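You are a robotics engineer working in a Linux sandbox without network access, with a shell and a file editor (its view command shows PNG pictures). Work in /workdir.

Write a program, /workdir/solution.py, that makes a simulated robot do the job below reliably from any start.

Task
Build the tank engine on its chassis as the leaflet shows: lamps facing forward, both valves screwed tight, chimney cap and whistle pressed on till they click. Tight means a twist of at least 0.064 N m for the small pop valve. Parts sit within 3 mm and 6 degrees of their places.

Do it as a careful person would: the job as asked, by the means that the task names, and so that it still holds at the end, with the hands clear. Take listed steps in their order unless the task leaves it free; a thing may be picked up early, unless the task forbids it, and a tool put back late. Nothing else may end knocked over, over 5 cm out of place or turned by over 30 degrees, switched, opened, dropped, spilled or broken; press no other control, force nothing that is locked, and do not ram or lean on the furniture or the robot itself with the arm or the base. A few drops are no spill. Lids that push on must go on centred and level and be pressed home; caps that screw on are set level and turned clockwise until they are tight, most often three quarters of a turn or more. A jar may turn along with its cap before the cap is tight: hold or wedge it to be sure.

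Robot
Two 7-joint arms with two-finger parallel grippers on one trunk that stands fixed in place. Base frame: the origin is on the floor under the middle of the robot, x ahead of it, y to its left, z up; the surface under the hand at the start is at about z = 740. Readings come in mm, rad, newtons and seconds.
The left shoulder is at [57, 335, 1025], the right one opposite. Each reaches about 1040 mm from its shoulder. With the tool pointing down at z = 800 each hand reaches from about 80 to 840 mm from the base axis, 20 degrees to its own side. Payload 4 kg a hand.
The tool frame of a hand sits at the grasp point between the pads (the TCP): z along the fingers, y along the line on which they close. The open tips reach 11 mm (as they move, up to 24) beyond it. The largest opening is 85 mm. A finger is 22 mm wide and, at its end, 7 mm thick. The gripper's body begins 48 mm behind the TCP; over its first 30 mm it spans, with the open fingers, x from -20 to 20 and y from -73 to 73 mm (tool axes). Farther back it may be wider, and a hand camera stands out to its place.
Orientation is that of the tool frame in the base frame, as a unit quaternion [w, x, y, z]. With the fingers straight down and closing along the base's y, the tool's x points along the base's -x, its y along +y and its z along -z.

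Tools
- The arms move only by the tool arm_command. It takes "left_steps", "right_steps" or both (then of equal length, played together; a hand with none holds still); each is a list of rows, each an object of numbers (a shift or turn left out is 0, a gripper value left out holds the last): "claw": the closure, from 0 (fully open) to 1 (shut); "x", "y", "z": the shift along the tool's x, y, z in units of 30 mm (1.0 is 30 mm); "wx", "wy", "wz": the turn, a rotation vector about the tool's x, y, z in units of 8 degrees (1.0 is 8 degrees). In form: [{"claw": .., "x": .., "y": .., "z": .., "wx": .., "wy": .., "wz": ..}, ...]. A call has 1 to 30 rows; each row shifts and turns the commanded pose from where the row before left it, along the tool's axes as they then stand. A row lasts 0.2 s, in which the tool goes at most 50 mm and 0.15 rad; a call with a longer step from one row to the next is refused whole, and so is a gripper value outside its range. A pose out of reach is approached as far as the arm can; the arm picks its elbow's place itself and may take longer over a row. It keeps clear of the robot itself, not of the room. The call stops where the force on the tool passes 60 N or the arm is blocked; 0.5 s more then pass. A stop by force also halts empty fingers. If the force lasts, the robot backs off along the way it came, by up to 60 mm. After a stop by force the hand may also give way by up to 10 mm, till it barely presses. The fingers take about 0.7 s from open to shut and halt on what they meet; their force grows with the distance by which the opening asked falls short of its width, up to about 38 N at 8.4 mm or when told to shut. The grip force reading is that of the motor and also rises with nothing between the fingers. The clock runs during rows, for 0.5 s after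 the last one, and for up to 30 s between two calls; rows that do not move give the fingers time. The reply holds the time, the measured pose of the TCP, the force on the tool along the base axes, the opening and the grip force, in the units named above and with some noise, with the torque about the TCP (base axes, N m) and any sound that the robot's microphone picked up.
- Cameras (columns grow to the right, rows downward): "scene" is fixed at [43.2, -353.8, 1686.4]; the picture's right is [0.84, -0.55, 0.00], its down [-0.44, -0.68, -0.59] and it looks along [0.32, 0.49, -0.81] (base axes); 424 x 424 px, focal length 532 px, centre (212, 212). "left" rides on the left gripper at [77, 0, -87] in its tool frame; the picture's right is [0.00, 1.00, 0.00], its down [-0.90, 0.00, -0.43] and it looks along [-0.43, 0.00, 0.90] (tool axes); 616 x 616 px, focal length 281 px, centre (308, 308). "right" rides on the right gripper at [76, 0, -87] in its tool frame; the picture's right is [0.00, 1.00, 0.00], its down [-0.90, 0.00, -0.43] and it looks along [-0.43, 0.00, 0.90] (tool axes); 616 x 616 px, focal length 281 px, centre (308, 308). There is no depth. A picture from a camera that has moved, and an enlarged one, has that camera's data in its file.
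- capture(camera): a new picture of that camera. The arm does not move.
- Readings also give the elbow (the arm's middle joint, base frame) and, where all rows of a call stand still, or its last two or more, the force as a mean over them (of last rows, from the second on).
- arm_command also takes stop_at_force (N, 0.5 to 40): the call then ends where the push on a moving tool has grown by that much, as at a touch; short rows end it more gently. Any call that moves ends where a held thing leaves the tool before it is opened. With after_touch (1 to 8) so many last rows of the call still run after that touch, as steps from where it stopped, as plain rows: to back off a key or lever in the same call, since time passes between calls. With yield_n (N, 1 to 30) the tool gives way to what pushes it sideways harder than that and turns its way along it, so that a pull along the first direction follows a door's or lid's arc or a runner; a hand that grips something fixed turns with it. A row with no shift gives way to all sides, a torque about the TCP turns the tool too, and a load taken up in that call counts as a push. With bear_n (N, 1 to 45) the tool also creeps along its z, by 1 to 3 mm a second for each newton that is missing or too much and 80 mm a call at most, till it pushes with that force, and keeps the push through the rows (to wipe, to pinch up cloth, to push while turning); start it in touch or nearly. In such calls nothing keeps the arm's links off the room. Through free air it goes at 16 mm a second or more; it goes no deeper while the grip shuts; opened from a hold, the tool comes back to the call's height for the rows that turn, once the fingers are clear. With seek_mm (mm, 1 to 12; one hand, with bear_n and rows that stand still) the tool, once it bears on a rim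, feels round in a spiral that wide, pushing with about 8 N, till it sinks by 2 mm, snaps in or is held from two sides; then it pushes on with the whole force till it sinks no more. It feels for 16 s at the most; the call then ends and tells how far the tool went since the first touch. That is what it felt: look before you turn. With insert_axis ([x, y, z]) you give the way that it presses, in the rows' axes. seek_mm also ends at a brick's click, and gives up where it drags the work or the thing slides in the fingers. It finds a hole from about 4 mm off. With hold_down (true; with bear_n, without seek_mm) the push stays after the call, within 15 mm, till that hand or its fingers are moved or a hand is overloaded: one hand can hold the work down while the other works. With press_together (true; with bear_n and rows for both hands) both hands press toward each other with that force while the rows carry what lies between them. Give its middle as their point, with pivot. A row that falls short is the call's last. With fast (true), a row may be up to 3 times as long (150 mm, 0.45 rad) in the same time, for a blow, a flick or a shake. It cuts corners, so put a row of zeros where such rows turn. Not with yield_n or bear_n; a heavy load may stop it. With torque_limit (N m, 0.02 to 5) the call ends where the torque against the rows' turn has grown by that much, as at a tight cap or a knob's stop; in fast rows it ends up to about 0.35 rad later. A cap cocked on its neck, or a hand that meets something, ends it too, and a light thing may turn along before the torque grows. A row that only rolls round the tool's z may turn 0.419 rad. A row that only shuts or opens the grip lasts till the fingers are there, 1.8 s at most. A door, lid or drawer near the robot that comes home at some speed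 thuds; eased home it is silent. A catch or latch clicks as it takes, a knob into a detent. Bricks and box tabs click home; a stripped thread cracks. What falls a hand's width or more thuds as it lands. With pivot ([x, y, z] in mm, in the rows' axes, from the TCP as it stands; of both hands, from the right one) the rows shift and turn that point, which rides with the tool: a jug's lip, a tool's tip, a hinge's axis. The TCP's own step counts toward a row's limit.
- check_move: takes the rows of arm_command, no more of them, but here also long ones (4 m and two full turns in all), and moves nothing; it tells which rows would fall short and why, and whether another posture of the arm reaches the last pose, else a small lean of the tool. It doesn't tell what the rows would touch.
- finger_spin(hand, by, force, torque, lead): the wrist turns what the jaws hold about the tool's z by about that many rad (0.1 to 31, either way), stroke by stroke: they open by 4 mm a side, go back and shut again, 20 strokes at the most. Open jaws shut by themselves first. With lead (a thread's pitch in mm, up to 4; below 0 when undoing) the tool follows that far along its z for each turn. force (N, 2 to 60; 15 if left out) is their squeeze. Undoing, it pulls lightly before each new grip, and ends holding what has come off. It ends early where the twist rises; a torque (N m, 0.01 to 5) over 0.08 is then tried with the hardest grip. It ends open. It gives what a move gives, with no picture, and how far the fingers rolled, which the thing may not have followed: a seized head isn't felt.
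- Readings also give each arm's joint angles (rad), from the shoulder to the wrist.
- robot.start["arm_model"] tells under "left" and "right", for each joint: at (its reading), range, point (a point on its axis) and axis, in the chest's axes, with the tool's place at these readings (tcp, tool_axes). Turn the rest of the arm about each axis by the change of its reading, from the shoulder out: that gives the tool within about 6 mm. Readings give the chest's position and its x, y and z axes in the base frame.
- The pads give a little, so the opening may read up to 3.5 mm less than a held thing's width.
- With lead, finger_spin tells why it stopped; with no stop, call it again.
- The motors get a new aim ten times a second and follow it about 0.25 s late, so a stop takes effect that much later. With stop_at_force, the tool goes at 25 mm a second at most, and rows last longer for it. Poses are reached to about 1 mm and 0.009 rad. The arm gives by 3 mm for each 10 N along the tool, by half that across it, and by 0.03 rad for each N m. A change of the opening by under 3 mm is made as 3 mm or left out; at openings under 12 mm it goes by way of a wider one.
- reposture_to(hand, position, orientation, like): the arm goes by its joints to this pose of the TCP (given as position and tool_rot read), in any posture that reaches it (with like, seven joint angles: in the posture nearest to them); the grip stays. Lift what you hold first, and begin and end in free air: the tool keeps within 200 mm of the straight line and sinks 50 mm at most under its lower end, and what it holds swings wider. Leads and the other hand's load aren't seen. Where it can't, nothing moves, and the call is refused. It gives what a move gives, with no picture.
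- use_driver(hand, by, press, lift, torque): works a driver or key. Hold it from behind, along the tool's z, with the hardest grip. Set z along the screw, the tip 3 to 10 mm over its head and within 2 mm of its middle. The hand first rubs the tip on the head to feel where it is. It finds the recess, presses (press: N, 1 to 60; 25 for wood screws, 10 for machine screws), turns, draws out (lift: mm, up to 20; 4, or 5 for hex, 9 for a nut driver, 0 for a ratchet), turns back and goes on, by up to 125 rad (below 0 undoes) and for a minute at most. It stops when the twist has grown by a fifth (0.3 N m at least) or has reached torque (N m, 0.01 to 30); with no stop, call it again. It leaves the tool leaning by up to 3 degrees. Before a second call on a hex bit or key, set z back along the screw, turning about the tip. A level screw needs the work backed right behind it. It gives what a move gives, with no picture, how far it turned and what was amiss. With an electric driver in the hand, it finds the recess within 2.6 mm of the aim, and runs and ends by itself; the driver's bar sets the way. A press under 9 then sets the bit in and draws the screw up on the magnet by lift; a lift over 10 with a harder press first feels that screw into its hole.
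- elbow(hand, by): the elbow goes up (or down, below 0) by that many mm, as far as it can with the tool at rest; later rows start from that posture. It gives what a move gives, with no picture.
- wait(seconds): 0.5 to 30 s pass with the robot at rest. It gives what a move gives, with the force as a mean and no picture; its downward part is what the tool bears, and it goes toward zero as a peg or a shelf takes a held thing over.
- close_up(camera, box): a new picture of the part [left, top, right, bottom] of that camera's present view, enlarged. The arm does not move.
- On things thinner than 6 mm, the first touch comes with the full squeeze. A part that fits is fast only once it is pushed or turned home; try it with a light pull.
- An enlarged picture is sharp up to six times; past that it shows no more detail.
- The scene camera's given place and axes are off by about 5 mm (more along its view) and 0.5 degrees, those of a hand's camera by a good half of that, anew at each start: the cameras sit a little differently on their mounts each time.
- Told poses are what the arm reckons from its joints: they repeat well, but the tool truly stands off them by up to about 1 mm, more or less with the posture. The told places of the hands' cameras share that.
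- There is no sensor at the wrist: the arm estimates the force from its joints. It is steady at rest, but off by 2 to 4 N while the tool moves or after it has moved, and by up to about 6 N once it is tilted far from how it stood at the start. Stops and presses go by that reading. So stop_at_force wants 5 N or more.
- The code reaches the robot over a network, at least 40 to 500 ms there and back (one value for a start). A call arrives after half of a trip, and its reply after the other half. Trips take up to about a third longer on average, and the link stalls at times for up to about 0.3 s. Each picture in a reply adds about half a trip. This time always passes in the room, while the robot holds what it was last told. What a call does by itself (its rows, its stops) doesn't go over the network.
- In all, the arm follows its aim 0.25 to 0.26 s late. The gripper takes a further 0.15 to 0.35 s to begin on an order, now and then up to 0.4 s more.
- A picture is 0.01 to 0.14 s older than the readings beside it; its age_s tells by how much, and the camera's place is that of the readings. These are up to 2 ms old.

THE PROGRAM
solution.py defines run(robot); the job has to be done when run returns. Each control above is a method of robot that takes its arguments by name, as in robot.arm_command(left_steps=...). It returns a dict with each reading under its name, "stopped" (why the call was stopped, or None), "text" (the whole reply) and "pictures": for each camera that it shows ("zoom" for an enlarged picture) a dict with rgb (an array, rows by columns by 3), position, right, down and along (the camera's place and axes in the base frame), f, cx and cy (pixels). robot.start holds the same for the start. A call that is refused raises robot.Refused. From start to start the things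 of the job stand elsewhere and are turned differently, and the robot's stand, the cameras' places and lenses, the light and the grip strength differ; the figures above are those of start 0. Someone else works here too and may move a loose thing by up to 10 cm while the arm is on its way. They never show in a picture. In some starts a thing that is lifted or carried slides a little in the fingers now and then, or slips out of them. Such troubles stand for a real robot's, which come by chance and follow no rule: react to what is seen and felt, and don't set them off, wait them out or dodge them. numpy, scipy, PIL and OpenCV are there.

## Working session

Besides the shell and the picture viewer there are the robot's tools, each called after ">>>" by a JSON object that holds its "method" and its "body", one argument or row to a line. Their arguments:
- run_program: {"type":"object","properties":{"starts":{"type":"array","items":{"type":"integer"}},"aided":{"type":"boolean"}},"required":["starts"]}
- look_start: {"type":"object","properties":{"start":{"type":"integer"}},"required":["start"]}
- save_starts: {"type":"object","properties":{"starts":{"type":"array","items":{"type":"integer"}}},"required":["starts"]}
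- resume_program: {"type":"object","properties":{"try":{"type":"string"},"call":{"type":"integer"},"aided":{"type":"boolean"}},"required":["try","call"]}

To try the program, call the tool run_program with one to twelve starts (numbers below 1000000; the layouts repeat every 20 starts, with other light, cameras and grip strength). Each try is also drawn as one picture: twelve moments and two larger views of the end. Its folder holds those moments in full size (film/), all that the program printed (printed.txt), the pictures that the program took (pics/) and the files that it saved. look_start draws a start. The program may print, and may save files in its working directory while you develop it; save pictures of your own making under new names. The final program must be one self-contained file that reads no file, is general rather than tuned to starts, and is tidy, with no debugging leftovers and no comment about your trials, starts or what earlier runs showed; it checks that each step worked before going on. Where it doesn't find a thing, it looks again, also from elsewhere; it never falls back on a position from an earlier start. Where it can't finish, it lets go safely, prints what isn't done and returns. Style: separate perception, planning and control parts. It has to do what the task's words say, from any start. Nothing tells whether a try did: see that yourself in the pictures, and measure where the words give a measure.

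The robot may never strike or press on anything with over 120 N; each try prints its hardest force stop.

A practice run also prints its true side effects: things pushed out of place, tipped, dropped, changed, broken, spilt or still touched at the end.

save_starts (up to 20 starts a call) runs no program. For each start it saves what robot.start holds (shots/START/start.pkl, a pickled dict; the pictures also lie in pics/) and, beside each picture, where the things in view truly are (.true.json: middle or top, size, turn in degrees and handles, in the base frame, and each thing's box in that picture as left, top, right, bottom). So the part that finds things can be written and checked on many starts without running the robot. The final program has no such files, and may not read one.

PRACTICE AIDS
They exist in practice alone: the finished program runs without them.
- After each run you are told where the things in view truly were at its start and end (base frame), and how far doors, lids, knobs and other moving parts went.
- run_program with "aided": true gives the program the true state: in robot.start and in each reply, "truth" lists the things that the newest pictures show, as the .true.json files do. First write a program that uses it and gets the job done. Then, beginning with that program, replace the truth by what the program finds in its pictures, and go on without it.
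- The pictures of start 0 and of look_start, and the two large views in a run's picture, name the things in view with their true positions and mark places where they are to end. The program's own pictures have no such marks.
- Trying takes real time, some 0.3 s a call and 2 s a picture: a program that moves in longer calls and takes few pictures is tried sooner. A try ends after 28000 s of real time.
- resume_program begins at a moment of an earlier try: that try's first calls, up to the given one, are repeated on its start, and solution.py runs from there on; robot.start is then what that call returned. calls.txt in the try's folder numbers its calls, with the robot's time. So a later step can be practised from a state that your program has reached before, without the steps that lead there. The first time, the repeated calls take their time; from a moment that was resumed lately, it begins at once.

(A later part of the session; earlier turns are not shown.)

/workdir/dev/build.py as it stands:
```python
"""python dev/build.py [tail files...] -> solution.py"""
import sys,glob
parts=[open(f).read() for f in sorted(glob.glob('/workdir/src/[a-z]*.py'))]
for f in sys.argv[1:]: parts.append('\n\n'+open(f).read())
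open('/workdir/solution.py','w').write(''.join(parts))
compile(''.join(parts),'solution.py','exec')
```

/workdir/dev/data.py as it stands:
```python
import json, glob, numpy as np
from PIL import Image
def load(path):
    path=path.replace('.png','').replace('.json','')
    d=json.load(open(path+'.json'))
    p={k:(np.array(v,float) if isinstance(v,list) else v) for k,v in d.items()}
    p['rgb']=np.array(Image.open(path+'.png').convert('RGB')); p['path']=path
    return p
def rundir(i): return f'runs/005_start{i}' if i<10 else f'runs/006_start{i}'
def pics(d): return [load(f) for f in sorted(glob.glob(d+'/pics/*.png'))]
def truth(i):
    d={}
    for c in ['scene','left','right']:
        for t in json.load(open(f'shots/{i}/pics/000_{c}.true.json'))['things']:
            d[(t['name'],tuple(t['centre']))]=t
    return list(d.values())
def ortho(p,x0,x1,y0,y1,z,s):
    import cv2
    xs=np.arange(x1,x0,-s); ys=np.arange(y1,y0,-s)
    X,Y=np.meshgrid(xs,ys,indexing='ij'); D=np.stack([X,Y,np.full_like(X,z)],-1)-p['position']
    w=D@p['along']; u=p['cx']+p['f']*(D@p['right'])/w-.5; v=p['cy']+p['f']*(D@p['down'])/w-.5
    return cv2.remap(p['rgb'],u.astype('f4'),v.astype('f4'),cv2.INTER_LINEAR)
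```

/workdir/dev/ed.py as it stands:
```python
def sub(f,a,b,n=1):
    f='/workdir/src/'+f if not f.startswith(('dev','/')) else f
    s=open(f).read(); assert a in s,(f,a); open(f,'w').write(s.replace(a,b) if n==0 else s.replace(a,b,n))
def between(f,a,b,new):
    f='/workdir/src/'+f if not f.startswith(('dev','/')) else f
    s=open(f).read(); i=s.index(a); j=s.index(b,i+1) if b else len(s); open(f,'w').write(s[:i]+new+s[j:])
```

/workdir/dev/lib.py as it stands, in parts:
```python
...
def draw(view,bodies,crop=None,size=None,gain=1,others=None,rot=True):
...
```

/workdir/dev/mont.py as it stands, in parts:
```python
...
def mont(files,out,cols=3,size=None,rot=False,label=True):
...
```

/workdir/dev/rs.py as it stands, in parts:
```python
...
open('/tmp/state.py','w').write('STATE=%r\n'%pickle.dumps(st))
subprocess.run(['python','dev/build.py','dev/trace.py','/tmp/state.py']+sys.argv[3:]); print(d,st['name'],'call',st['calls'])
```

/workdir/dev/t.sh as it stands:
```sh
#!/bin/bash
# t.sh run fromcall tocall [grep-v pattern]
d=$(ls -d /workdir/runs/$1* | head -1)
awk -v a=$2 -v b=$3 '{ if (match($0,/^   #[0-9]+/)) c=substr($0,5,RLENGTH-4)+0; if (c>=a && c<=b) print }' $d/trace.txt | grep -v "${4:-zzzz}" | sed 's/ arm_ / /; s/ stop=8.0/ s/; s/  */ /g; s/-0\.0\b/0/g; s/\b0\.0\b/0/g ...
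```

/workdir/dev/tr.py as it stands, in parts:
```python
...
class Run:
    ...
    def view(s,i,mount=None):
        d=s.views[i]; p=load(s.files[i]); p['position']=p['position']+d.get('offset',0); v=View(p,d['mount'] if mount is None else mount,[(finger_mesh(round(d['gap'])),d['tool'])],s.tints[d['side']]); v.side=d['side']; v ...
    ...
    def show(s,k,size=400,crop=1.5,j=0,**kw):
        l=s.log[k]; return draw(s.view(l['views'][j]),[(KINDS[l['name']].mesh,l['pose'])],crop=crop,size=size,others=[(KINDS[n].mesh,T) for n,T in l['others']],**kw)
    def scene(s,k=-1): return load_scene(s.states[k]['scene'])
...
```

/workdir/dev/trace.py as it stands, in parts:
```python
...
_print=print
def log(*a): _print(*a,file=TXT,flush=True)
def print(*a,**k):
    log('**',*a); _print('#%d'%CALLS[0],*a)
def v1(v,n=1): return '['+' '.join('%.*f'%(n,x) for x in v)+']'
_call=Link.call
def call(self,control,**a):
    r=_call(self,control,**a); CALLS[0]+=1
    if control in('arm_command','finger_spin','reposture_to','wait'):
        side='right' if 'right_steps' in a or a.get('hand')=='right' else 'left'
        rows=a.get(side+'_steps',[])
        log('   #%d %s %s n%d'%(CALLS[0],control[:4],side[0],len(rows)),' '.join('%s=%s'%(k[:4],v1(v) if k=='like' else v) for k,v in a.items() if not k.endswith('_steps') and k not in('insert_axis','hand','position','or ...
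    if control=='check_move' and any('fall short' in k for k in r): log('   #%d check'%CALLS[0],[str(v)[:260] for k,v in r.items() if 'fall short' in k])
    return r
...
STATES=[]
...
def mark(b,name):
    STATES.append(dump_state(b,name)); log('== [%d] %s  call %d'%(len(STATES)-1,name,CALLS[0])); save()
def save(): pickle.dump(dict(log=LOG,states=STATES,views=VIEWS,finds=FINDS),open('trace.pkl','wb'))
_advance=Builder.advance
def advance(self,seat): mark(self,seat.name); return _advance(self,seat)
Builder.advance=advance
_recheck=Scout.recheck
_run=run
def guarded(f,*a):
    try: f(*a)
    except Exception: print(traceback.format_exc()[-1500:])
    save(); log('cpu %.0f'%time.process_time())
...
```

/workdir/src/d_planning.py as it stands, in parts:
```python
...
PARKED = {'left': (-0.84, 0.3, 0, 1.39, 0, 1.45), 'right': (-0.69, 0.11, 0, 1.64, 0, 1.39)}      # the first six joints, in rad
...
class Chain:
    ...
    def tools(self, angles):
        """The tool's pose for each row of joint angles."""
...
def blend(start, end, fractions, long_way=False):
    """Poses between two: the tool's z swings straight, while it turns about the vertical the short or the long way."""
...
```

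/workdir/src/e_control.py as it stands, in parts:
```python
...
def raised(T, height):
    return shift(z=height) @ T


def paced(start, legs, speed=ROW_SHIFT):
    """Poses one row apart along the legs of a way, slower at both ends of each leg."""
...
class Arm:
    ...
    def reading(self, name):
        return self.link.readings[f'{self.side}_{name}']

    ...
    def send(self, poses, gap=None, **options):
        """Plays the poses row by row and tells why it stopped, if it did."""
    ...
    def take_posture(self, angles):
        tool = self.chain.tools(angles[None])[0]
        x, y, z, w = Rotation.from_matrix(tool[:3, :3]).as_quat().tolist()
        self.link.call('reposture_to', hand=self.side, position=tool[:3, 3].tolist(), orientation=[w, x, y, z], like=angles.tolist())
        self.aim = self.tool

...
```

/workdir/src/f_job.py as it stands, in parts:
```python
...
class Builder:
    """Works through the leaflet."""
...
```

>>> {"method": "run_program", "body": {
  "starts": [0,2,3,4]
}}

```text
start 0: the program ran to its end; ended at 811 s after 401 calls; force stops 0; side effects: none; picture: runs/022_start0/film.png
truly, at the start (base frame, mm): engine chassis middle [382.0, 237.0, 789.0], turned -92.0 degrees; side tank middle [318.0, 500.0, 772.0], turned -90.0 degrees; filler lid middle [281.0, 507.0, 755.0], turned 27.0 degrees; small sandbox middle [451.0, -75.0, 759.0], turned -178.0 degrees; engine headlamp middle [283.0, -10.0, 758.0], turned -73.0 degrees; side tank middle [378.0, 500.0, 772.0], turned -90.0 degrees; filler lid middle [261.0, 438.0, 755.0], turned -39.0 degrees; small sandbox middle [427.0, -2.0, 759.0], turned 169.0 degrees; engine headlamp middle [277.0, 148.0, 758.0], turned -118.0 degrees; smokebox middle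 [269.0, 65.0, 792.0], turned 84.0 degrees; engine boiler middle [505.0, 206.0, 795.0], turned -90.0 degrees; chimney middle [320.0, -12.0, 767.0], turned -54.0 degrees; brass dome cover middle [540.0, -31.0, 763.0], turned 34.0 degrees; coal bunker middle [520.0, 525.0, 774.0], turned 0.0 degrees; coal load middle [442.0, 512.0, 758.0], turned 0.0 degrees; engine cab middle [521.0, 378.0, 793.0], turned 0.0 degrees
truly, at the end (base frame, mm): engine chassis middle [382.0, 237.0, 789.0], turned -92.0 degrees; side tank middle [424.0, 236.0, 845.0], turned -92.0 degrees; filler lid middle [281.0, 507.0, 755.0], turned 27.0 degrees; small sandbox middle [451.0, -75.0, 759.0], turned -178.0 degrees; engine headlamp middle [283.0, -10.0, 758.0], turned -73.0 degrees; side tank middle [340.0, 238.0, 845.0], turned -92.0 degrees; filler lid middle [261.0, 438.0, 755.0], turned -39.0 degrees; small sandbox middle [427.0, -2.0, 759.0], turned 169.0 degrees; engine headlamp middle [277.0, 148.0, 758.0], turned -118.0 degrees; smokebox middle [378.0, 112.0, 865.0], turned -92.0 degrees; engine boiler middle [381.0, 217.0, 868.0], turned -92.0 degrees; chimney middle [320.0, -12.0, 767.0], turned -54.0 degrees; brass dome cover middle [540.0, -31.0, 763.0], turned 34.0 degrees; coal bunker middle [520.0, 525.0, 774.0], turned 0.0 degrees; coal load middle [442.0, 512.0, 758.0], turned 0.0 degrees; engine cab middle [521.0, 378.0, 793.0], turned 0.0 degrees
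#98   PUT left side tank [0.1 0.1 0.3]
#121   PUT right side tank [ 0.2 -0.4  0.2]
#144   PUT boiler [-0.1  0.3  0.4]
#170   PUT smokebox [-0.3  0.3  0.2]
#194   PUT rear valve [-0.4 -0.6  4.9]
#215   SPIN False 2.2
#218   SPIN True 1.4
#219 rear valve: the left arm did not arrive (it fell short)
#254 The rear valve is not on its seat.
#280 The rear valve is not on its seat.
#296 rear valve: the left arm is stuck in its posture
#296 rear valve: the left arm is stuck in its posture
#296 rear valve: the left arm is stuck in its posture
#296 rear valve: the left arm is stuck in its posture
#296 rear valve: the left arm is stuck in its posture
#296 rear valve: the left arm is stuck in its posture
#296 rear valve: the left arm is stuck in its posture
#296 rear valve: the left arm is stuck in its posture
#296 rear valve: the left arm is stuck in its posture
#296 rear valve: the left arm is stuck in its posture
#296 rear valve: the left arm is stuck in its posture
#296 rear valve: the left arm is stuck in its posture
#296 rear valve: the left arm is stuck in its posture
#296 rear valve: the left arm is stuck in its posture
#296 rear valve: the left arm is stuck in its posture
#296 rear valve: the left arm is stuck in its posture
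#296 rear valve: the left arm is stuck in its posture
#296 rear valve: the left arm is stuck in its posture
#296 rear valve: the left arm is stuck in its posture
#296 rear valve: the left arm is stuck in its posture
#296 Not done: rear valve, front valve, left filler lid, right filler lid, dome cover, chimney, chimney cap, bunker, coal, cab, roof, whistle, left lamp, right lamp, left sandbox, right sandbox.

start 2: the program ran to its end; ended at 623 s after 381 calls; force stops 0; side effects: none; picture: runs/022_start2/film.png
truly, at the start (base frame, mm): engine chassis middle [365.0, 200.0, 789.0], turned -90.0 degrees; side tank middle [318.0, 500.0, 772.0], turned -90.0 degrees; filler lid middle [270.0, 525.0, 755.0], turned -128.0 degrees; small sandbox middle [279.0, -38.0, 759.0], turned -168.0 degrees; engine headlamp middle [261.0, 6.0, 758.0], turned 10.0 degrees; side tank middle [409.0, 418.0, 772.0], turned -4.0 degrees; filler lid middle [277.0, 482.0, 755.0], turned 75.0 degrees; small sandbox middle [336.0, -114.0, 759.0], turned -101.0 degrees; engine headlamp middle [392.0, -101.0, 758.0], turned -95.0 degrees; smokebox middle [398.0, -37.0, 792.0], turned -117.0 degrees; engine boiler middle [505.0, 206.0, 795.0], turned -90.0 degrees; chimney middle [263.0, 88.0, 767.0], turned 130.0 degrees; brass dome cover middle [539.0, -122.0, 763.0], turned 146.0 degrees; coal bunker middle [529.0, 517.0, 774.0], turned -154.0 degrees; coal load middle [442.0, 512.0, 758.0], turned 0.0 degrees; engine cab middle [521.0, 378.0, 793.0], turned 0.0 degrees
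truly, at the end (base frame, mm): engine chassis middle [365.0, 200.0, 789.0], turned -90.0 degrees; side tank middle [407.0, 200.0, 845.0], turned -90.0 degrees; filler lid middle [270.0, 525.0, 755.0], turned -128.0 degrees; small sandbox middle [279.0, -38.0, 759.0], turned -168.0 degrees; engine headlamp middle [261.0, 6.0, 758.0], turned 10.0 degrees; side tank middle [409.0, 418.0, 772.0], turned -4.0 degrees; filler lid middle [277.0, 482.0, 755.0], turned 75.0 degrees; small sandbox middle [336.0, -114.0, 759.0], turned -101.0 degrees; engine headlamp middle [392.0, -101.0, 758.0], turned -95.0 degrees; smokebox middle [398.0, -37.0, 792.0], turned -117.0 degrees; engine boiler middle [505.0, 205.0, 795.0], turned -90.0 degrees; chimney middle [263.0, 88.0, 767.0], turned 130.0 degrees; brass dome cover middle [539.0, -122.0, 763.0], turned 146.0 degrees; coal bunker middle [529.0, 517.0, 774.0], turned -155.0 degrees; coal load middle [442.0, 512.0, 758.0], turned 0.0 degrees; engine cab middle [521.0, 378.0, 793.0], turned 0.0 degrees
#78 find[1] views [11, 22] of 21 NOT ['cab', 'rack'] leads [('rack', '[510 47 754]', 0.73), ('cab', '[548 404 793]', 0.53), ('cab', '[577 378 794]', 0.51)] 47s
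#115   PUT left side tank [-0.5 -0.1  0.1]
#129 right side tank: the side tank has moved
#154 right side tank: the side tank has moved
#175 right side tank: the side tank lies otherwise than it seemed
#186 right side tank: the side tank has moved
#202 right side tank: the side tank lies otherwise than it seemed
#213 right side tank: the side tank has moved
#229 right side tank: the side tank lies otherwise than it seemed
#240 right side tank: the side tank has moved
#261 right side tank: the side tank has moved
#286 right side tank: the side tank has moved
#308 right side tank: the side tank is not where it was
#333 right side tank: the side tank has moved
#353 right side tank: the side tank lies otherwise than it seemed
#364 right side tank: the side tank has moved
#381 Not done: right side tank, boiler, smokebox, rear valve, front valve, left filler lid, right filler lid, dome cover, chimney, chimney cap, bunker, coal, cab, roof, whistle, left lamp, right lamp, left sandbox, right sandbox.

start 3: the program ran to its end; ended at 3066 s after 1450 calls; force stops 0; side effects: none; picture: runs/022_start3/film.png
truly, at the start (base frame, mm): engine chassis middle [465.0, 250.0, 789.0], turned -90.0 degrees; side tank middle [418.0, 550.0, 772.0], turned -90.0 degrees; filler lid middle [549.0, 497.0, 755.0], turned -135.0 degrees; small sandbox middle [376.0, 169.0, 759.0], turned -63.0 degrees; engine headlamp middle [558.0, 45.0, 758.0], turned -23.0 degrees; side tank middle [478.0, 550.0, 772.0], turned -90.0 degrees; filler lid middle [360.0, 484.0, 755.0], turned -148.0 degrees; small sandbox middle [414.0, 26.0, 759.0], turned 124.0 degrees; engine headlamp middle [628.0, -4.0, 758.0], turned 27.0 degrees; smokebox middle [570.0, -4.0, 792.0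], turned -90.0 degrees; engine boiler middle [612.0, 256.0, 795.0], turned -69.0 degrees; chimney middle [412.0, -25.0, 767.0], turned 170.0 degrees; brass dome cover middle [508.0, -51.0, 763.0], turned -26.0 degrees; coal bunker middle [620.0, 575.0, 774.0], turned 0.0 degrees; coal load middle [545.0, 580.0, 758.0], turned 167.0 degrees; engine cab middle [621.0, 428.0, 793.0], turned 0.0 degrees
truly, at the end (base frame, mm): engine chassis middle [466.0, 250.0, 789.0], turned -90.0 degrees; side tank middle [424.0, 249.0, 845.0], turned -90.0 degrees; filler lid middle [549.0, 497.0, 755.0], turned -135.0 degrees; small sandbox middle [376.0, 169.0, 759.0], turned -63.0 degrees; engine headlamp middle [558.0, 45.0, 758.0], turned -23.0 degrees; side tank middle [508.0, 249.0, 845.0], turned -90.0 degrees; filler lid middle [360.0, 484.0, 755.0], turned -148.0 degrees; small sandbox middle [414.0, 26.0, 759.0], turned 124.0 degrees; engine headlamp middle [628.0, -4.0, 758.0], turned 27.0 degrees; smokebox middle [561.0, 0.0, 792.0], turned -68.0 degrees; engine boiler middle [613.0, 254.0, 795.0], turned -69.0 degrees; chimney middle [412.0, -25.0, 767.0], turned 170.0 degrees; brass dome cover middle [508.0, -51.0, 763.0], turned -26.0 degrees; coal bunker middle [620.0, 575.0, 774.0], turned 0.0 degrees; coal load middle [545.0, 580.0, 758.0], turned 167.0 degrees; engine cab middle [621.0, 428.0, 793.0], turned 0.0 degrees

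#1160   PUT boiler [-0.2 -1.2  7.1]
#1166   PUT boiler [-0.4  1.   7. ]
#1175   PUT boiler [0.8 0.1 7.2]
#1181   PUT boiler [ 0.5 -0.9  7.3]
#1187   PUT boiler [0.2 0.9 7.4]
#1188 boiler: the boiler does not go into its place
#1217 find[45] views [243, 245] of 1 NOT ['smokebox'] leads [] 10s
#1240   PUT boiler [ 0.5 -0.3  8.4]
#1246   PUT boiler [-0.  -1.2  8.3]
#1252   PUT boiler [-0.5  1.2  8.4]
#1261   PUT boiler [0.6 0.5 8.5]
#1267   PUT boiler [ 0.6 -0.5  8.3]
#1273   PUT boiler [-0.3  1.1  8.4]
#1282   PUT boiler [ 0.1 -0.2  8.1]
#1288   PUT boiler [ 0.6 -1.1  8.3]
#1294   PUT boiler [-0.6  0.8  8. ]
#1295 boiler: the boiler does not go into its place
#1324 The right side tank is not on its seat.
#1324 find[46] views [256, 258] of 3 NOT ['boiler', 'smokebox'] leads [('boiler', '[613 254 793]', 0.72), ('boiler', '[612 253 795]', 0.71), ('boiler', '[612 253 795]', 0.71)] 39s
#1345 find[48] views [264, 266] of 1 NOT ['smokebox'] leads [('smokebox', '[276 134 752]', 0.71), ('smokebox', '[277 353 782]', 0.66), ('smokebox', '[281 356 782]', 0.63)] 21s
#1345 right side tank: the left arm is stuck in its posture
#1345 right side tank: the left arm is stuck in its posture
#1345 right side tank: the left arm is stuck in its posture
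#1345 right side tank: the left arm is stuck in its posture
#1345 right side tank: the left arm is stuck in its posture
#1345 right side tank: the left arm is stuck in its posture
#1345 right side tank: the left arm is stuck in its posture
#1345 right side tank: the left arm is stuck in its posture
#1345 right side tank: the left arm is stuck in its posture
#1345 right side tank: the left arm is stuck in its posture
#1345 right side tank: the left arm is stuck in its posture
#1345 right side tank: the left arm is stuck in its posture
#1345 right side tank: the left arm is stuck in its posture
#1345 right side tank: the left arm is stuck in its posture
#1345 right side tank: the left arm is stuck in its posture
#1345 right side tank: the left arm is stuck in its posture
#1345 right side tank: the left arm is stuck in its posture
#1345 right side tank: the left arm is stuck in its posture
#1345 right side tank: the left arm is stuck in its posture
#1345 right side tank: the left arm is stuck in its posture
#1345 Not done: right side tank, boiler, smokebox, rear valve, front valve, left filler lid, right filler lid, dome cover, chimney, chimney cap, bunker, coal, cab, roof, whistle, left lamp, right lamp, left sandbox, right sandbox.

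start 4: the program ran to its end; ended at 1512 s after 907 calls; force stops 0; side effects: none; picture: runs/022_start4/film.png
truly, at the start (base frame, mm): engine chassis middle [465.0, 200.0, 789.0], turned -90.0 degrees; side tank middle [418.0, 500.0, 772.0], turned -90.0 degrees; filler lid middle [364.0, 530.0, 755.0], turned -90.0 degrees; small sandbox middle [388.0, -51.0, 759.0], turned -145.0 degrees; engine headlamp middle [363.0, 47.0, 758.0], turned -93.0 degrees; side tank middle [478.0, 500.0, 772.0], turned -90.0 degrees; filler lid middle [364.0, 475.0, 755.0], turned -90.0 degrees; small sandbox middle [415.0, -100.0, 759.0], turned -90.0 degrees; engine headlamp middle [558.0, 2.0, 758.0], turned 97.0 degrees; smokebox middle [538.0, -79.0, 792.0], turned 108.0 degrees; engine boiler middle [576.0, 223.0, 795.0], turned -89.0 degrees; chimney middle [601.0, -98.0, 767.0], turned -114.0 degrees; brass dome cover middle [635.0, -52.0, 763.0], turned 124.0 degrees; coal bunker middle [620.0, 525.0, 774.0], turned 0.0 degrees; coal load middle [542.0, 512.0, 758.0], turned 0.0 degrees; engine cab middle [625.0, 391.0, 793.0], turned 103.0 degrees
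truly, at the end (base frame, mm): engine chassis middle [465.0, 200.0, 789.0], turned -90.0 degrees; side tank middle [424.0, 200.0, 845.0], turned -90.0 degrees; filler lid middle [508.0, 156.0, 868.0], turned -117.0 degrees; small sandbox middle [509.0, 84.0, 832.0], turned -91.0 degrees; engine headlamp middle [507.0, 39.0, 831.0], turned -90.0 degrees; side tank middle [507.0, 200.0, 845.0], turned -90.0 degrees; filler lid middle [424.0, 156.0, 868.0], turned -104.0 degrees; small sandbox middle [422.0, 84.0, 832.0], turned 90.0 degrees; engine headlamp middle [423.0, 38.0, 831.0], turned -90.0 degrees; smokebox middle [465.0, 75.0, 865.0], turned -90.0 degrees; engine boiler middle [465.0, 181.0, 868.0], turned -90.0 degrees; chimney middle [465.0, 75.0, 916.0], turned -87.0 degrees; brass dome cover middle [465.0, 156.0, 910.0], turned 155.0 degrees; coal bunker middle [466.0, 345.0, 847.0], turned -90.0 degrees; coal load middle [466.0, 345.0, 874.0], turned -90.0 degrees; engine cab middle [466.0, 294.0, 866.0], turned 90.0 degrees
s
#107 left side tank: the right arm did not arrive (it fell short)
#125 find[4] views [29, 31] of 1 NOT ['lamp'] leads [('lamp', '[363 44 762]', 0.63), ('lamp', '[363 44 762]', 0.62)] 17s
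#157   PUT left side tank [ 0.4 -0.   0.6]
#179   PUT right side tank [ 0.4 -0.5  0.8]
#201   PUT boiler [0.4 0.1 0.1]
#228   PUT smokebox [-0.  -0.3  0.5]
#254   PUT rear valve [-0.2  0.1  5. ]
#270   SPIN False 2.9
#273   SPIN True 1.1
#282   LAGS [0.  0.2 0.6 2.9] 14.3
#331   PUT front valve [-0.1 -0.3  4.9]
#350   SPIN False 2.9
#353   SPIN True 1.3
#362   LAGS [0.  0.1 0.6 3.1] 14.3
#384   PUT left filler lid [ 1.1 -0.4  0.3]
#406   PUT right filler lid [ 0.6 -0.1  0.5]
#433   PUT dome cover [-0.2 -0.7  2.9]
#455   PUT chimney [-0.1 -0.2 -0.1]
#478   PUT chimney cap [ 0.1 -0.1  0.1]
#493   PRESS True 1 0.5
#503 bunker: the bunker is not where it was
#530   PUT bunker [-0.2 -0.  -1. ]
#553   PUT coal [ 0.6 -0.1  1.4]
#575   PUT cab [-0.5  0.   0.6]
#599   PUT roof [-0.4  0.4  0.6]
#621   PUT whistle [ 0.1  0.7 -0.7]
#637   PRESS True 1 1.7
#660   PUT left lamp [-0.6  0.   0.1]
#706   PUT right lamp [ 0.2 -0.   0.6]
#732   PUT left sandbox [0.3 0.1 0.8]
#758   PUT right sandbox [-0.   0.2  0.6]
#782 last look: the left arm is stuck in its posture
#782 last look: the left arm is stuck in its posture
#782 last look: the left arm is stuck in its posture
#782 last look: the left arm is stuck in its posture
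#782 last look: the left arm is stuck in its posture
#782 last look: the left arm is stuck in its posture
#782 last look: the left arm is stuck in its posture
#782 last look: the left arm is stuck in its posture
#782 last look: the left arm is stuck in its posture
#782 last look: the left arm is stuck in its posture
#782 last look: the left arm is stuck in its posture
#782 last look: the left arm is stuck in its posture
#782 last look: the left arm is stuck in its posture
#782 last look: the left arm is stuck in its posture
#782 last look: the left arm is stuck in its posture
#782 last look: the left arm is stuck in its posture
#782 last look: the left arm is stuck in its posture
#782 last look: the left arm is stuck in its posture
#782 last look: the left arm is stuck in its posture
#782 last look: the left arm is stuck in its posture
#782 last look: the left arm is stuck in its posture
#782 last look: the left arm is stuck in its posture
#782 last look: the left arm is stuck in its posture
#782 last look: the left arm is stuck in its posture
#782 The engine is built.
```

```bash
cd /workdir; cat > /tmp/e3.py <<'E'
exec(open('/workdir/dev/ed.py').read())
sub('dev/trace.py',"""    log('**',*a); _print('#%d'%CALLS[0],*a)
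""","""    log('**',*a); t=' '.join(map(str,a))
    if t.startswith(('Not done','The engine','Traceback')): _print('#%d'%CALLS[0],t[:60] if t[0]=='N' else t[-600:])
    elif not t.startswith((' ','find')) and SAID[t]<1 and len(SAID)<9: _print('#%d'%CALLS[0],t[:110])
    if not t.startswith((' ','find')): SAID[t]+=1
SAID=Counter()
class Enough(BaseException): pass
""")
sub('dev/trace.py',"""    r=_call(self,control,**a); CALLS[0]+=1
""","""    try: r=_call(self,control,**a); CALLS[0]+=1
    except Setback as e: log('   refused',str(e)[:300],{k:v for k,v in a.items() if not k.endswith('steps')}); raise
""")
sub('dev/trace.py',"def advance(self,seat): mark(self,seat.name); return _advance(self,seat)","""def advance(self,seat):
    mark(self,seat.name)
    if self.rig.link.readings['time_s']>1900 or sum(s['name']==seat.name for s in STATES)>8: print('Not done: dev limit at',seat.name); raise Enough
    return _advance(self,seat)""")
sub('dev/trace.py',"    except Exception: print(","    except Enough: pass\n    except Exception: print(")
E
python /tmp/e3.py; dev/t.sh 022_start0 213 222 | cut -c1-260; echo; dev/t.sh 022_start0 290 296 | head -12| cut -c1-260; grep -n "repos" runs/022_start0/calls.txt | head -5; tail -3 runs/022_start0/calls.txt; grep -h "repo" runs/022_start*/trace.txt | head
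```

```text
 #213 fing l n0 by=31 torq=0.09 lead=1.0 t446 [383.7 279.3 931.5] F [1 -1 1] q[-0.8 0.5 -1.3 2.0 0.6 1.1 3.1] g 23.9 0 {'fingers rolled': '17.977', 'strokes': '6'}
 #214 l n8 t449 [383.7 278.7 933.3] F [2 -2 -0] q[-0.5 1.4 -2.2 2.0 1.1 2.0 3.1] g 23.9 0.1 
 fit[51] measure valve [44] at [383.2 280.2 897.6] d [-1.5 1.1 -2.0] [-0.1 -0.1 8.8] sup 0.88 n386 
 fit[52] measure valve [44] at [383.2 280.2 897.5] d [-1.5 1.1 -2.0] [-0.1 -0.4 -20.8] sup 0.88 n387 
** SPIN False 2.2
 #216 fing l n0 by=31 torq=0.09 lead=1.0 t500 [384.2 279.8 932.8] F [1 -3 -0] q[-0.8 0.6 -1.4 2.0 0.7 1.1 0.9] g 22.1 0 the twist at the wrist rose to the torque asked for {'fingers rolled':
 #217 l n23 t506 [383.5 279.9 932.9] F [2 -0 0] q[-0.5 1.4 -2.2 2.0 1.1 2.1 3.1] g 22.1 0 
 fit[53] measure valve [45] at [383.8 280.2 896.7] d [0.5 0 -0.8] [-0.4 0 -1.7] sup 0.87 n390 
 fit[54] measure valve [45] at [383.8 280.3 896.8] d [0.5 0.1 -0.7] [-0.3 0.4 27.5] sup 0.84 n394 
** SPIN True 1.4
 #219 l n3 t508 [381.0 278.3 932.8] F [1 -1 -1] q g 22.1 0 {'left hand out of reach, approached as far as the arm can': 'row 2 (row 2: joint 6, 7 at its end (1 is at the shoulder); short by 
** rear valve: the left arm did not arrive (it fell short)
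 #220 check ['row 1 (row 1: joint 6, 7 at its end (1 is at the shoulder); short by 79.0 mm and 0 rad; another posture of the arm reaches the last pose)']
 #221 check ['row 1 (row 1: joint 6, 7 at its end (1 is at the shoulder); short by 37.0 mm and 0 rad; another posture of the arm reaches the last pose)']
 #222 check ['row 1 (row 1: joint 6, 7 at its end (1 is at the shoulder); short by 10.0 mm and 0 rad; another posture of the arm reaches the last pose)']

 #290 r n18 t659 [336.6 -551.8 1077.3] F [-0 -3 1] q[-1.1 0.1 -0.5 1.6 0.1 1.4 0.9] g 85.1 0 
 #292 l n8 t662 [315.8 425.9 964.6] F [1 -1 -1] q[-1.6 0.2 -1.0 2.1 -0.2 1.0 1.9] g 85.1 0 
 fit[89] measure boiler [58, 59, 60] at [381.8 216.9 821.2] d [-0.2 -0.7 -0.2] [0.1 -0.2 0] sup 0.68 n923 
 pres astray boiler 1.08
 fit[91] measure side tank [58, 59, 60] at [425.3 235.1 820.8] d [0.7 -0.5 -0.5] [-0.3 -0.4 -0.4] sup 0.73 n895 
 pres astray side tank 1.21
 fit[93] measure side tank [58, 59, 60] at [341.1 237.7 821.1] d [0.4 -0.9 -0.3] [0.2 -0.9 -0.2] sup 0.73 n920 
 pres astray side tank 1.19
 fit[95] measure valve [58, 59, 60] at [383.8 279.3 895.3] d [-0.1 0 -4.2] [0.2 -0.1 1.0] sup 0.72 n962 
 fit[96] measure valve [58, 59, 60] at [384.0 279.1 895.3] d [0.2 -0.2 -4.1] [-0.2 -0.6 -7.9] sup 0.50 n970 
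 pres astray valve 1.06
 #295 l n15 t670 [293.3 206.6 994.0] F [1 -1 -0] q[-1.5 -1.3 -0.6 2.2 -0.8 1.8 0.2] g 85.1 0 
200:200 357.7 s reposture_to
201:201 360.1 s reposture_to
202:202 362.5 s reposture_to
203:203 364.7 s reposture_to
204:204 367.1 s reposture_to
294 666.6 s check_move
295 670.5 s arm_command
296 670.8 s close_up
   #200 repo r n0 like=[1.2 0.5 0.0 1.8 -0.7 -0.8 0.3] t358 [474.7 273.4 1159.7] F [1 -1 -2] q[1.2 0.5 0.0 1.8 -0.7 -0.8 0.3] g 24.4 0.0  
   #201 repo r n0 like=[0.8 0.2 -0.1 1.7 -0.3 -0.3 0.3] t360 [525.9 157.8 1328.8] F [0 -1 -2] q[0.8 0.2 -0.0 1.7 -0.2 -0.3 0.3] g 24.4 0.1  
   #202 repo r n0 like=[0.3 -0.2 -0.2 1.7 0.1 0.2 0.3] t362 [515.6 -34.5 1433.2] F [0 -1 -2] q[0.3 -0.2 -0.2 1.7 0.1 0.1 0.4] g 24.4 0.0  
   #203 repo r n0 like=[-0.0 -0.1 -0.1 1.7 0.1 0.6 0.3] t365 [591.5 -264.3 1271.3] F [0 -2 -1] q[0.1 -0.1 -0.1 1.7 0.1 0.6 0.3] g 24.4 0.2  
   #204 repo r n0 like=[-0.3 0.0 -0.1 1.7 0.0 1.0 0.3] t367 [504.0 -465.2 1144.3] F [2 -1 -1] q[-0.1 0.0 0.1 1.7 0.0 1.0 0.3] g 24.4 0.0  
   #205 repo r n0 like=[-0.7 0.1 0.0 1.6 0.0 1.4 0.3] t370 [335.3 -555.1 1078.1] F [2 -2 1] q[-0.7 0.1 0.0 1.6 -0.0 1.4 0.3] g 24.4 0.0  
   #223 repo l n0 like=[-0.2 1.0 -2.1 1.7 1.3 2.0 2.9] t512 [469.2 139.9 1074.7] F [2 -1 -1] q[-0.2 1.0 -2.0 1.6 1.3 2.0 2.9] g 22.1 0.0  
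   #224 repo l n0 like=[0.1 0.6 -1.9 1.3 1.5 2.0 2.7] t515 [455.6 17.1 1285.7] F [1 -3 -1] q[0.1 0.6 -1.8 1.3 1.4 1.9 2.7] g 22.1 0.2  
   #225 repo l n0 like=[0.5 0.3 -1.8 0.9 1.8 1.9 2.5] t517 [325.3 11.7 1535.9] F [2 -3 -1] q[0.5 0.2 -1.7 0.9 1.7 1.9 2.5] g 22.1 0.0  
   #226 repo l n0 like=[0.0 0.3 -1.2 1.1 1.2 1.8 2.4] t519 [511.2 172.0 1356.2] F [0 -3 1] q[0.1 0.3 -1.1 1.1 1.1 1.8 2.4] g 22.1 0.1  
```

```bash
cd /workdir; dev/t.sh 022_start2 78 131 | grep "read cab\|find\|read side\|confirm\|plan\|\*\*" | cut -c1-200 | tail -22; dev/t.sh 022_start2 150 190 | grep "read side\|confirm\|plan\|\*\*" | cut -c1-150
```

```text
find[2] views [23, 25] of 1 NOT [] leads [] 2s
 read cab [521.5 378.0 748.9] yaw 0 tilt 0 s0.79 g0.68 m1.13 
find[3] views [26, 28] of 1 NOT [] leads [] 2s
 plan side tank left cost 10 w 26.0 take[3 p4.0 yaw -90 lean 15] leave[4 p4.0 yaw -90 lean 15] tip [5.6 0 30.6] to [408 200 846] 3.8s
 read side tank [318.2 500.1 749.0] yaw -90 tilt 0 s0.86 g0.95 m1.33 
 fit[6] confirm side tank [29] at [318.2 500.2 749.2] d [0 0.1 0.2] [0.2 0 0] sup 0.73 n289 
 read side tank [318.4 499.7 749.2] yaw -90 tilt 0 s0.87 g0.93 m1.34 
 fit[7] confirm side tank [30] at [318.4 499.8 749.4] d [0 0.2 0.2] [0.2 0 0] sup 0.74 n285 
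** PUT left side tank [-0.5 -0.1 0.1]
 plan side tank left cost 21 w 26.0 take[2 p4.0 yaw 176 lean 15] leave[2 p4.0 yaw 90 lean 15] tip [27.3 0 27.9] to [324 200 846] 0.3s
 read side tank [410.0 418.1 749.1] yaw -4 tilt 0 s0.84 g0.95 m1.32 
 fit[12] confirm side tank [33] at [410.4 418.0 749.4] d [0.4 0 0.3] [0 -0.1 0] sup 0.70 n196 
 read side tank [393.5 419.2 749.1] yaw -4 tilt 0 s0.72 g0.49 m0.96 
 fit[13] confirm side tank [34] at [394.4 419.2 749.5] d [0.8 0 0.4] [0 0 0] sup 0.61 n131 
** right side tank: the side tank has moved
 read side tank [398.0 418.9 749.0] yaw -3 tilt 0 s0.75 g0.27 m0.89 
 fit[19] confirm side tank [39] at [398.6 418.9 749.3] d [0.6 0 0.3] [0 0 0] sup 0.66 n109 
** right side tank: the side tank has moved
 plan side tank left cost 26 w 26.0 take[2 p4.0 yaw 177 lean 15] leave[2 p4.0 yaw 90 lean 15] tip [35.8 0 28.2] to [324 200 846] 0.3s
 read side tank [410.1 418.1 749.0] yaw -4 tilt 0 s0.75 g0.94 m1.22 
 fit[26] confirm side tank [43] at [410.5 418.0 749.3] d [0.4 -0.1 0.3] [0 -0.1 0] sup 0.72 n207 
** right side tank: the side tank lies otherwise than it seemed
 plan side tank left cost 21 w 26.0 take[2 p4.0 yaw 176 lean 15] leave[2 p4.0 yaw 90 lean 15] tip [26.6 0 25.0] to [324 200 846] 0.3s
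 read side tank [410.0 418.0 749.0] yaw -4 tilt 0 s0.86 g0.94 m1.33 
 fit[27] confirm side tank [44] at [410.4 417.9 749.4] d [0.5 -0.1 0.3] [0 -0.1 0] sup 0.72 n191 
 read side tank [397.8 418.8 749.0] yaw -3 tilt 0 s0.76 g0.28 m0.90 
 fit[28] confirm side tank [45] at [398.3 418.8 749.3] d [0.6 0 0.2] [0 0 -0.1] sup 0.64 n111 
** right side tank: the side tank has moved
```

```bash
cd /workdir; grep '^\*\*' runs/022_start3/trace.txt | grep -v "PUT boiler\|stuck" | cut -c1-150 | head -14; grep "plan boiler" runs/022_start3/trace.txt | head -3; grep -n "read boiler" runs/022_start3/trace.txt | head -5;  grep '^\*\*' runs/022_start4/trace.txt | head -4 | cut -c1-200; dev/t.sh 022_start4 96 107 | cut -c1-300
```

```text
** find[1] views [11, 22] of 21 NOT ['smokebox', 'rack', 'chimney', 'dome cover', 'sandbox', 'sandbox', 'lamp', 'lamp', 'valve', 'whistle', 'filler li
** find[11] views [50, 52] of 1 NOT ['smokebox'] leads [('smokebox', '[574 -5 791]', 0.67), ('smokebox', '[570 -10 791]', 0.66), ('smokebox', '[570 -1
** find[13] views [56, 58] of 1 NOT ['valve'] leads [] 1s
** find[14] views [59, 61] of 1 NOT ['valve'] leads [] 1s
** find[16] views [65, 76] of 1 NOT ['smokebox'] leads [('smokebox', '[563 -5 791]', 0.73), ('smokebox', '[563 -5 791]', 0.73), ('smokebox', '[563 -5 
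** find[17] views [77, 79] of 1 NOT ['smokebox'] leads [('smokebox', '[562 -4 791]', 0.7), ('smokebox', '[562 -5 791]', 0.69), ('smokebox', '[562 -5 7
** find[18] views [80, 82] of 1 NOT ['smokebox'] leads [('smokebox', '[234 20 805]', 0.55), ('smokebox', '[224 27 776]', 0.52), ('smokebox', '[264 173
** find[19] views [83, 85] of 1 NOT ['smokebox'] leads [('smokebox', '[234 -120 773]', 0.49), ('smokebox', '[236 -120 789]', 0.46), ('smokebox', '[238
** find[20] views [86, 108] of 1 NOT ['smokebox'] leads [('smokebox', '[562 -5 790]', 0.6), ('smokebox', '[575 -270 787]', 0.59), ('smokebox', '[595 -
** find[21] views [109, 111] of 1 NOT ['smokebox'] leads [('smokebox', '[562 -4 791]', 0.67), ('smokebox', '[562 -4 791]', 0.67), ('smokebox', '[562 -
** find[22] views [112, 114] of 1 NOT ['smokebox'] leads [('smokebox', '[648 -334 780]', 0.49), ('smokebox', '[649 -341 767]', 0.43), ('smokebox', '[6
** find[23] views [115, 117] of 1 NOT ['smokebox'] leads [('smokebox', '[193 -271 872]', 0.46), ('smokebox', '[183 -270 837]', 0.45), ('smokebox', '[1
**   PUT left side tank [ 0.  -0.3  0.2]
**   PUT right side tank [0.5 0.1 1.2]
  plan boiler left cost 5 w 54.0 take[1 p4.0 yaw 111 lean 0] leave[2 p4.0 yaw 90 lean 0] tip [1.7 0.0 39.0] to [465 231 866] 0.7s
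  plan boiler left cost 5 w 54.0 take[1 p4.0 yaw 111 lean 0] leave[2 p4.0 yaw 90 lean 0] tip [1.7 -0.0 39.0] to [465 231 866] 0.1s
  plan boiler left cost 5 w 54.0 take[1 p4.0 yaw 111 lean 0] leave[2 p4.0 yaw 90 lean 0] tip [1.7 -0.0 39.0] to [465 231 866] 0.1s
38:  read boiler [611.9 256.2 741.6] yaw -69 tilt 0 s0.60 g0.69 m0.94 
369:  read boiler [611.9 256.1 742.1] yaw -69 tilt 0 s0.71 g0.61 m1.02 
375:  read boiler [612.1 255.9 742.1] yaw -69 tilt 0 s0.70 g0.42 m0.91 
518:  read boiler [611.5 256.1 746.5] yaw -68 tilt 1 s0.34 g0.64 m0.66 
519:  read boiler [611.5 256.1 746.5] yaw -68 tilt 1 s0.34 g0.64 m0.66 
** find[1] views [11, 22] of 21 NOT ['smokebox', 'chimney', 'lamp'] leads [('smokebox', '[537 -75 792]', 0.77), ('smokebox', '[537 -75 792]', 0.77), ('chimney', '[601 -98 767]', 0.76)] 62s
** left side tank: the right arm did not arrive (it fell short)
** find[4] views [29, 31] of 1 NOT ['lamp'] leads [('lamp', '[363 44 762]', 0.63), ('lamp', '[363 44 762]', 0.62)] 17s
**   PUT left side tank [ 0.4 -0.   0.6]
 #97 r n18 t170 [530.2 -1.6 860.4] F [1 -0 0] q[1.3 1.0 1.0 1.3 -0.5 1.2 -1.3] g 85.1 0 
 #98 r n1 s t170 [530.4 -1.9 855.9] F [0 0 -0] q g 85.1 0.1 
 #101 r n12 t174 [482.1 -111.3 855.4] F [0 1 -0] q[1.0 0.5 0.6 2.1 -0.4 0.3 -0.1] g 85.1 0.1 
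 #104 r n16 t178 [633.2 -212.4 855.3] F [-2 -1 0] q[-0.1 0.9 -0.2 1.2 -0.2 1.2 1.9] g 85.1 0.1 
 read chimney [601.5 -98.3 749.0] yaw 138 tilt 0 s0.42 g0.76 m0.80 
find[3] views [26, 28] of 1 NOT [] leads [] 2s
 #107 r n18 t185 [264.6 57.8 843.0] F [1 1 0] q[1.8 0.6 0.7 1.9 -0.1 0.6 -1.3] g 85.1 0 {'right hand out of reach, approached as far as the arm can': "row 17 (row 17: the arm would meet the 
** left side tank: the right arm did not arrive (it fell short)
```

```bash
cd /workdir; for s in 0 2 3 4; do grep "fit_sheet\|calibrate" runs/022_start$s/trace.txt | cut -c1-200; done; cat > /tmp/t2.py <<'E'
exec(open('/workdir/dev/tr.py').read())
r=Run('022_start3'); sc=r.scene(0)
ims=[draw(r.view(i),[sc.board.body,sc.chassis.body],size=400) for i in range(3)]
r=Run('022_start2')
ims+=[r.show(k,size=400,crop=None) for k in (12,13,28)]
mont(ims,3,'/workdir/view/a.png')
E
grep -n "def " dev/lib.py; sed -n '/^def draw/,/^def up/p' dev/lib.py
```

```text
  fit[0] fit_sheet board [0, 1, 2] at [400.6 195.8 738.5] d [-0.4 -1.2 -0.5] [-0.0 -0.0 -0.3] sup 0.58 n1720 
  fit[1] fit_sheet leaflet [0, 1, 2] at [620.3 204.8 739.5] d [1.7 -2.0 0.5] [-0.0 -0.0 0.7] sup 0.56 n1200 
  fit[2] calibrate chassis [3, 4, 5, 6] at [382.7 235.7 748.5] d [0.4 2.4 -0.0] [0.1 -0.3 0.3] sup 0.65 n1828 ('mount', '[1.47 3.02 0.22 -0.16 -0.05 -0.13]')
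  fit[3] calibrate chassis [7, 8, 9, 10] at [382.5 238.1 748.5] d [-0.3 2.4 0.0] [0.1 -0.0 0.0] sup 0.68 n2064 ('mount', '[1.39 -1.17 0.20 0.03 0.26 0.06]')
  fit[4] fit_sheet board [0, 1, 2] at [401.4 199.8 738.3] d [0.8 4.0 -0.2] [-0.0 -0.0 0.2] sup 0.68 n1706 
  fit[0] fit_sheet board [0, 1, 2] at [396.5 200.5 738.8] d [6.5 3.5 -0.2] [0.0 0.0 0.1] sup 0.68 n1725 
  fit[1] fit_sheet leaflet [0, 1, 2] at [655.4 316.3 739.1] d [7.9 5.8 0.1] [-0.0 0.0 -2.2] sup 0.54 n773 
  fit[2] calibrate chassis [3, 4, 5, 6] at [365.5 200.4 749.6] d [3.8 0.4 -0.0] [-0.0 -0.3 0.1] sup 0.69 n2045 ('mount', '[-2.56 0.63 0.17 -0.04 -0.22 -0.06]')
  fit[3] calibrate chassis [7, 8, 9, 10] at [363.8 200.2 749.6] d [-1.7 -0.2 0.0] [-0.1 0.1 0.1] sup 0.69 n1985 ('mount', '[-1.33 1.07 2.36 0.11 -0.19 -0.06]')
  fit[4] fit_sheet board [0, 1, 2] at [400.9 199.4 738.6] d [4.4 -1.1 -0.2] [-0.0 -0.0 -0.0] sup 0.72 n1717 
  fit[0] fit_sheet board [0, 1, 2] at [502.8 252.9 739.0] d [2.8 0.9 0.0] [0.0 -0.0 -0.0] sup 0.49 n1728 
  fit[1] fit_sheet leaflet [0, 1, 2] at [733.3 254.2 738.8] d [-9.5 1.3 -0.2] [0.0 0.0 -2.4] sup 0.66 n849 
  fit[2] calibrate chassis [3, 4, 5, 6] at [465.3 249.8 742.0] d [-0.3 -0.6 -0.0] [0.1 0.0 -0.1] sup 0.68 n2018 ('mount', '[-0.33 -1.47 -1.03 -0.17 0.03 0.02]')
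  fit[3] calibrate chassis [7, 8, 9, 10] at [465.3 249.5 742.3] d [0.0 -0.3 0.3] [0.1 -0.0 -0.2] sup 0.67 n2004 ('mount', '[-1.35 -3.36 8.67 0.08 0.19 0.15]')
  fit[4] fit_sheet board [0, 1, 2] at [502.5 252.4 739.0] d [-0.3 -0.5 0.0] [0.0 -0.0 -0.0] sup 0.49 n1738 
  fit[0] fit_sheet board [0, 1, 2] at [499.6 196.1 739.1] d [-0.4 -0.9 0.1] [0.0 -0.0 -0.3] sup 0.65 n1688 
  fit[1] fit_sheet leaflet [0, 1, 2] at [735.3 322.7 739.1] d [17.7 -5.4 0.1] [-0.0 -0.0 3.1] sup 0.61 n616 
  fit[2] calibrate chassis [3, 4, 5, 6] at [465.4 199.7 749.5] d [0.6 3.8 -0.0] [0.0 -0.0 0.3] sup 0.67 n1878 ('mount', '[1.76 3.27 1.84 0.13 -0.13 -0.06]')
  fit[3] calibrate chassis [7, 8, 9, 10] at [465.7 199.6 749.5] d [0.3 -0.1 0.1] [0.1 0.0 -0.2] sup 0.63 n1834 ('mount', '[1.07 -0.37 1.86 0.29 -0.16 -0.11]')
  fit[4] fit_sheet board [0, 1, 2] at [500.2 198.6 739.0] d [0.6 2.6 -0.1] [-0.0 -0.0 0.1] sup 0.77 n1663 
6:def draw(view,bodies,crop=None,size=None,gain=1,others=None,rot=True):
20:def hviews(d,last=None,gap=85.):
29:def up(x,y,yaw,z=749): return shift(x,y,z)@turn(Z,yaw)
def draw(view,bodies,crop=None,size=None,gain=1,others=None,rot=True):
    im=view.rgb.copy(); P=[]
    for i,(m,T) in enumerate(bodies):
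        e=expected_edges(view,m,T,[b for j,b in enumerate(bodies) if j!=i] if others is None else others,count=400); P.append(e.pixels)
    P=np.concatenate(P+[np.zeros((0,2))]); size=size or im.shape[0]
    if crop and len(P): c=(P.min(0)+P.max(0))/2; h=(P.max(0)-P.min(0)).max()*.5*crop
    else: c=view.size/2; h=view.size[0]/2
    s=size/(2*h); M=np.array([[s,0,size/2-s*(c[0]-.5)-.5],[0,s,size/2-s*(c[1]-.5)-.5]])
    im=cv2.warpAffine(im,M,(size,size),flags=cv2.INTER_CUBIC if s>=1 else cv2.INTER_AREA)
    if gain!=1: im=(255*(im/255.)**(1/gain)).astype('u1')
    for q in (P-c)*s+size/2:
        if 0<=q[0]<size and 0<=q[1]<size: im[int(q[1]),int(q[0])]=(255,0,255)
    return im[::-1,::-1].copy() if rot else im
CAM=pose(np.array([[0,1,0],[-.903,0,-.43],[-.43,0,.903]]).T,(76.5,0,-87))
def hviews(d,last=None,gap=85.):
    out=[]; cams={}
    for p in pics(d)[:last]:
        t=p['path'].split('_')[-1]
        if t!='zoom': cams[t]=p['position']
        hand=min(cams,key=lambda c:np.linalg.norm(cams[c]-p['position']))
        if hand=='scene': continue
        v=View(p); v.blockers=[(finger_mesh(gap),v.told@inverse(CAM))]; v.hand=hand; v.zoom=t=='zoom'; v.path=p['path']; out.append(v)
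    return out
def up(x,y,yaw,z=749): return shift(x,y,z)@turn(Z,yaw)
```

```bash
cd /workdir; sed -n '/^def fit/,$p' src/c1_edges.py; sed -n '/^def mont/,/^def /p' dev/lib.py dev/*.py | head -8; cat > /tmp/t2.py <<'E'
exec(open('/workdir/dev/tr.py').read())
r=Run('022_start2')
ims=[r.show(k,size=420,crop=None) for k in (12,13,28)]
Image.fromarray(np.concatenate(ims,1)).save('/workdir/view/a.png')
E
python /tmp/t2.py
```

```text
def fit(mesh, start, views, known, others=(), reaches=(4, 2, 1), mount=None):
    """The pose near `start` at which the edges of a mesh lie on those in the views.

    `known` tells how well the start is known. With `mount`, the camera's mount is found as well and
    set in the views. The result tells what share of the edges was found, and on how many points.
    """
    T, supports = start, []
    for reach in reaches:
        expected = [expected_edges(view, mesh, T, others) for view in views]
        found = [measured_edges(edges, reach) for edges in expected if len(edges.points) >= 8]
        for spread in np.geomspace(0.6 * reach, 0.22 * reach, 5):
            normal, right, supports = np.zeros((12, 12)), np.zeros(12), []
            normal[:6, :6], right[:6] = known, -known @ difference(T, start)
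            normal[6:, 6:] = looseness(np.eye(4), 3.0, 0.4) * (1e12 if mount is None else 1)
            right[6:] = 0 if mount is None else -normal[6:, 6:] @ difference(mount, np.eye(4))
            for edges in found:
                errors, weights, gradient, points, support = edge_errors(edges, T, spread)
                axes = edges.view.told[:3, :3]
                slopes = np.hstack([gradient, np.cross(points - T[:3, 3], gradient),
                                    -gradient @ axes, -np.cross(points - edges.view.eye, gradient) @ axes])
                weights = weights * 40 / max(len(errors), 150) / np.maximum(max(0.3, spread), 0.7 / edges.scale) ** 2
                normal += slopes.T @ (slopes * weights[:, None])
                right += slopes.T @ (weights * errors)
                supports.append(support)
            step = np.linalg.solve(normal, right)
            T = nudged(T, step[:6])
            if mount is not None:
                mount = nudged(mount, step[6:])
                for view in views:
                    view.set_mount(mount)
    supports = np.concatenate(supports + [[]])
    return Fit(T, float(supports.sum() / max(len(supports), 1)), len(supports))
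def mont(files,out,cols=3,size=None,rot=False,label=True):
    ims=[]
    for f in files:
        im=Image.open(f).convert('RGB') if isinstance(f,str) else Image.fromarray(f)
        if rot: im=im.rotate(180)
        if size: im=im.resize((size,size),Image.LANCZOS)
        if label and isinstance(f,str): ImageDraw.Draw(im).text((3,3),f.split('/')[-1][:-4],fill=(255,0,255))
        ims.append(im)
```

View /workdir/view/a.png

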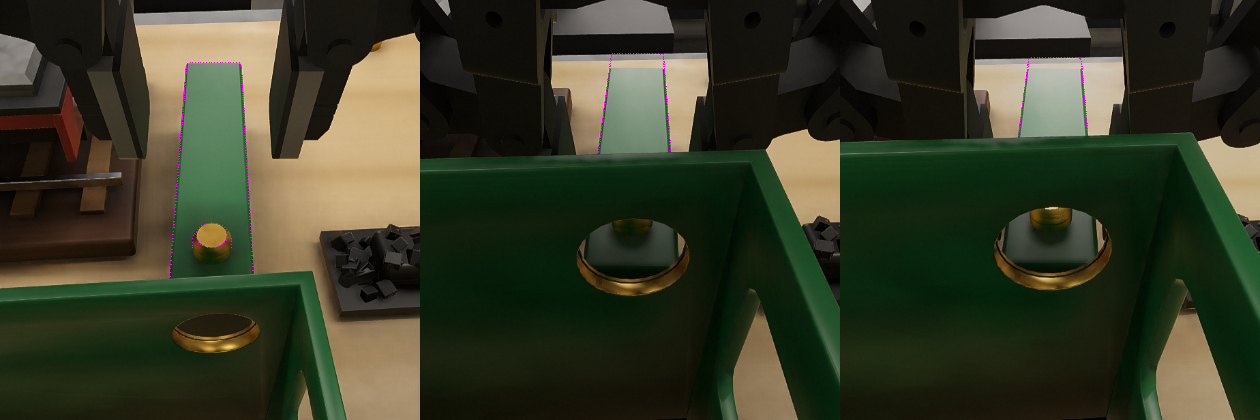

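```bash
cd /workdir; cat > dev/exp_posture.py <<'E'
def run(robot):
    b=Builder(robot); rig=b.rig; L=rig.arms['left']; R=rig.arms['right']; link=rig.link
    def st(n,a=L): _print(n,'t%.1f'%link.readings['time_s'],v1(a.reading('position'),0),v1(a.reading('joint angles')),v1(a.reading('elbow'),0))
    def tryp(q,a=L):
        try: a.take_posture(np.array(q,float)); st('ok',a)
        except Setback as e: _print('REF',v1(q),str(e)[25:200])
    tryp([*PARKED['right'],0],R)
    def bad():
        tryp([-0.8,0,-0.2,2.0,-0.5,0.9,1.8])
        goal=raised(L.chain.tools(np.array([[-1.3,-1.4,-0.7,2.2,-0.9,1.7,0.2]]))[0],30)
        L.send(paced(L.aim,[list(blend(L.aim,goal,np.linspace(0,1,20)[1:]))])); st('bad')
    bad()
    q=np.array(L.reading('joint angles')); h=np.array([*PARKED['left'],0.2])
    tryp(q+(h-q)*.25); tryp(q+(h-q)*.08)
    r=link.call('elbow',hand='left',by=600); st('elbow'); _print(r['stopped'],[k for k in r if not k.startswith(('left_','right_'))]); L.aim=L.tool
    r=link.call('elbow',hand='left',by=600); st('elbow'); L.aim=L.tool
    tryp(h)
    tryp([*PARKED['left'],-2.6]); tryp([0.3,0.5,0,1.4,0,1.2,2.6])
    tryp([0.6,0.7,0,1.4,1.9,1.2,0]); r=link.call('elbow',hand='left',by=600); st('elbow')
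E
python dev/build.py dev/trace.py dev/exp_posture.py
```

```text
(no output)
```

>>> {"method": "resume_program", "body": {
  "try": "022_start0",
  "call": 0
}}

```text
refused: call: 1 to 296 in that try
```

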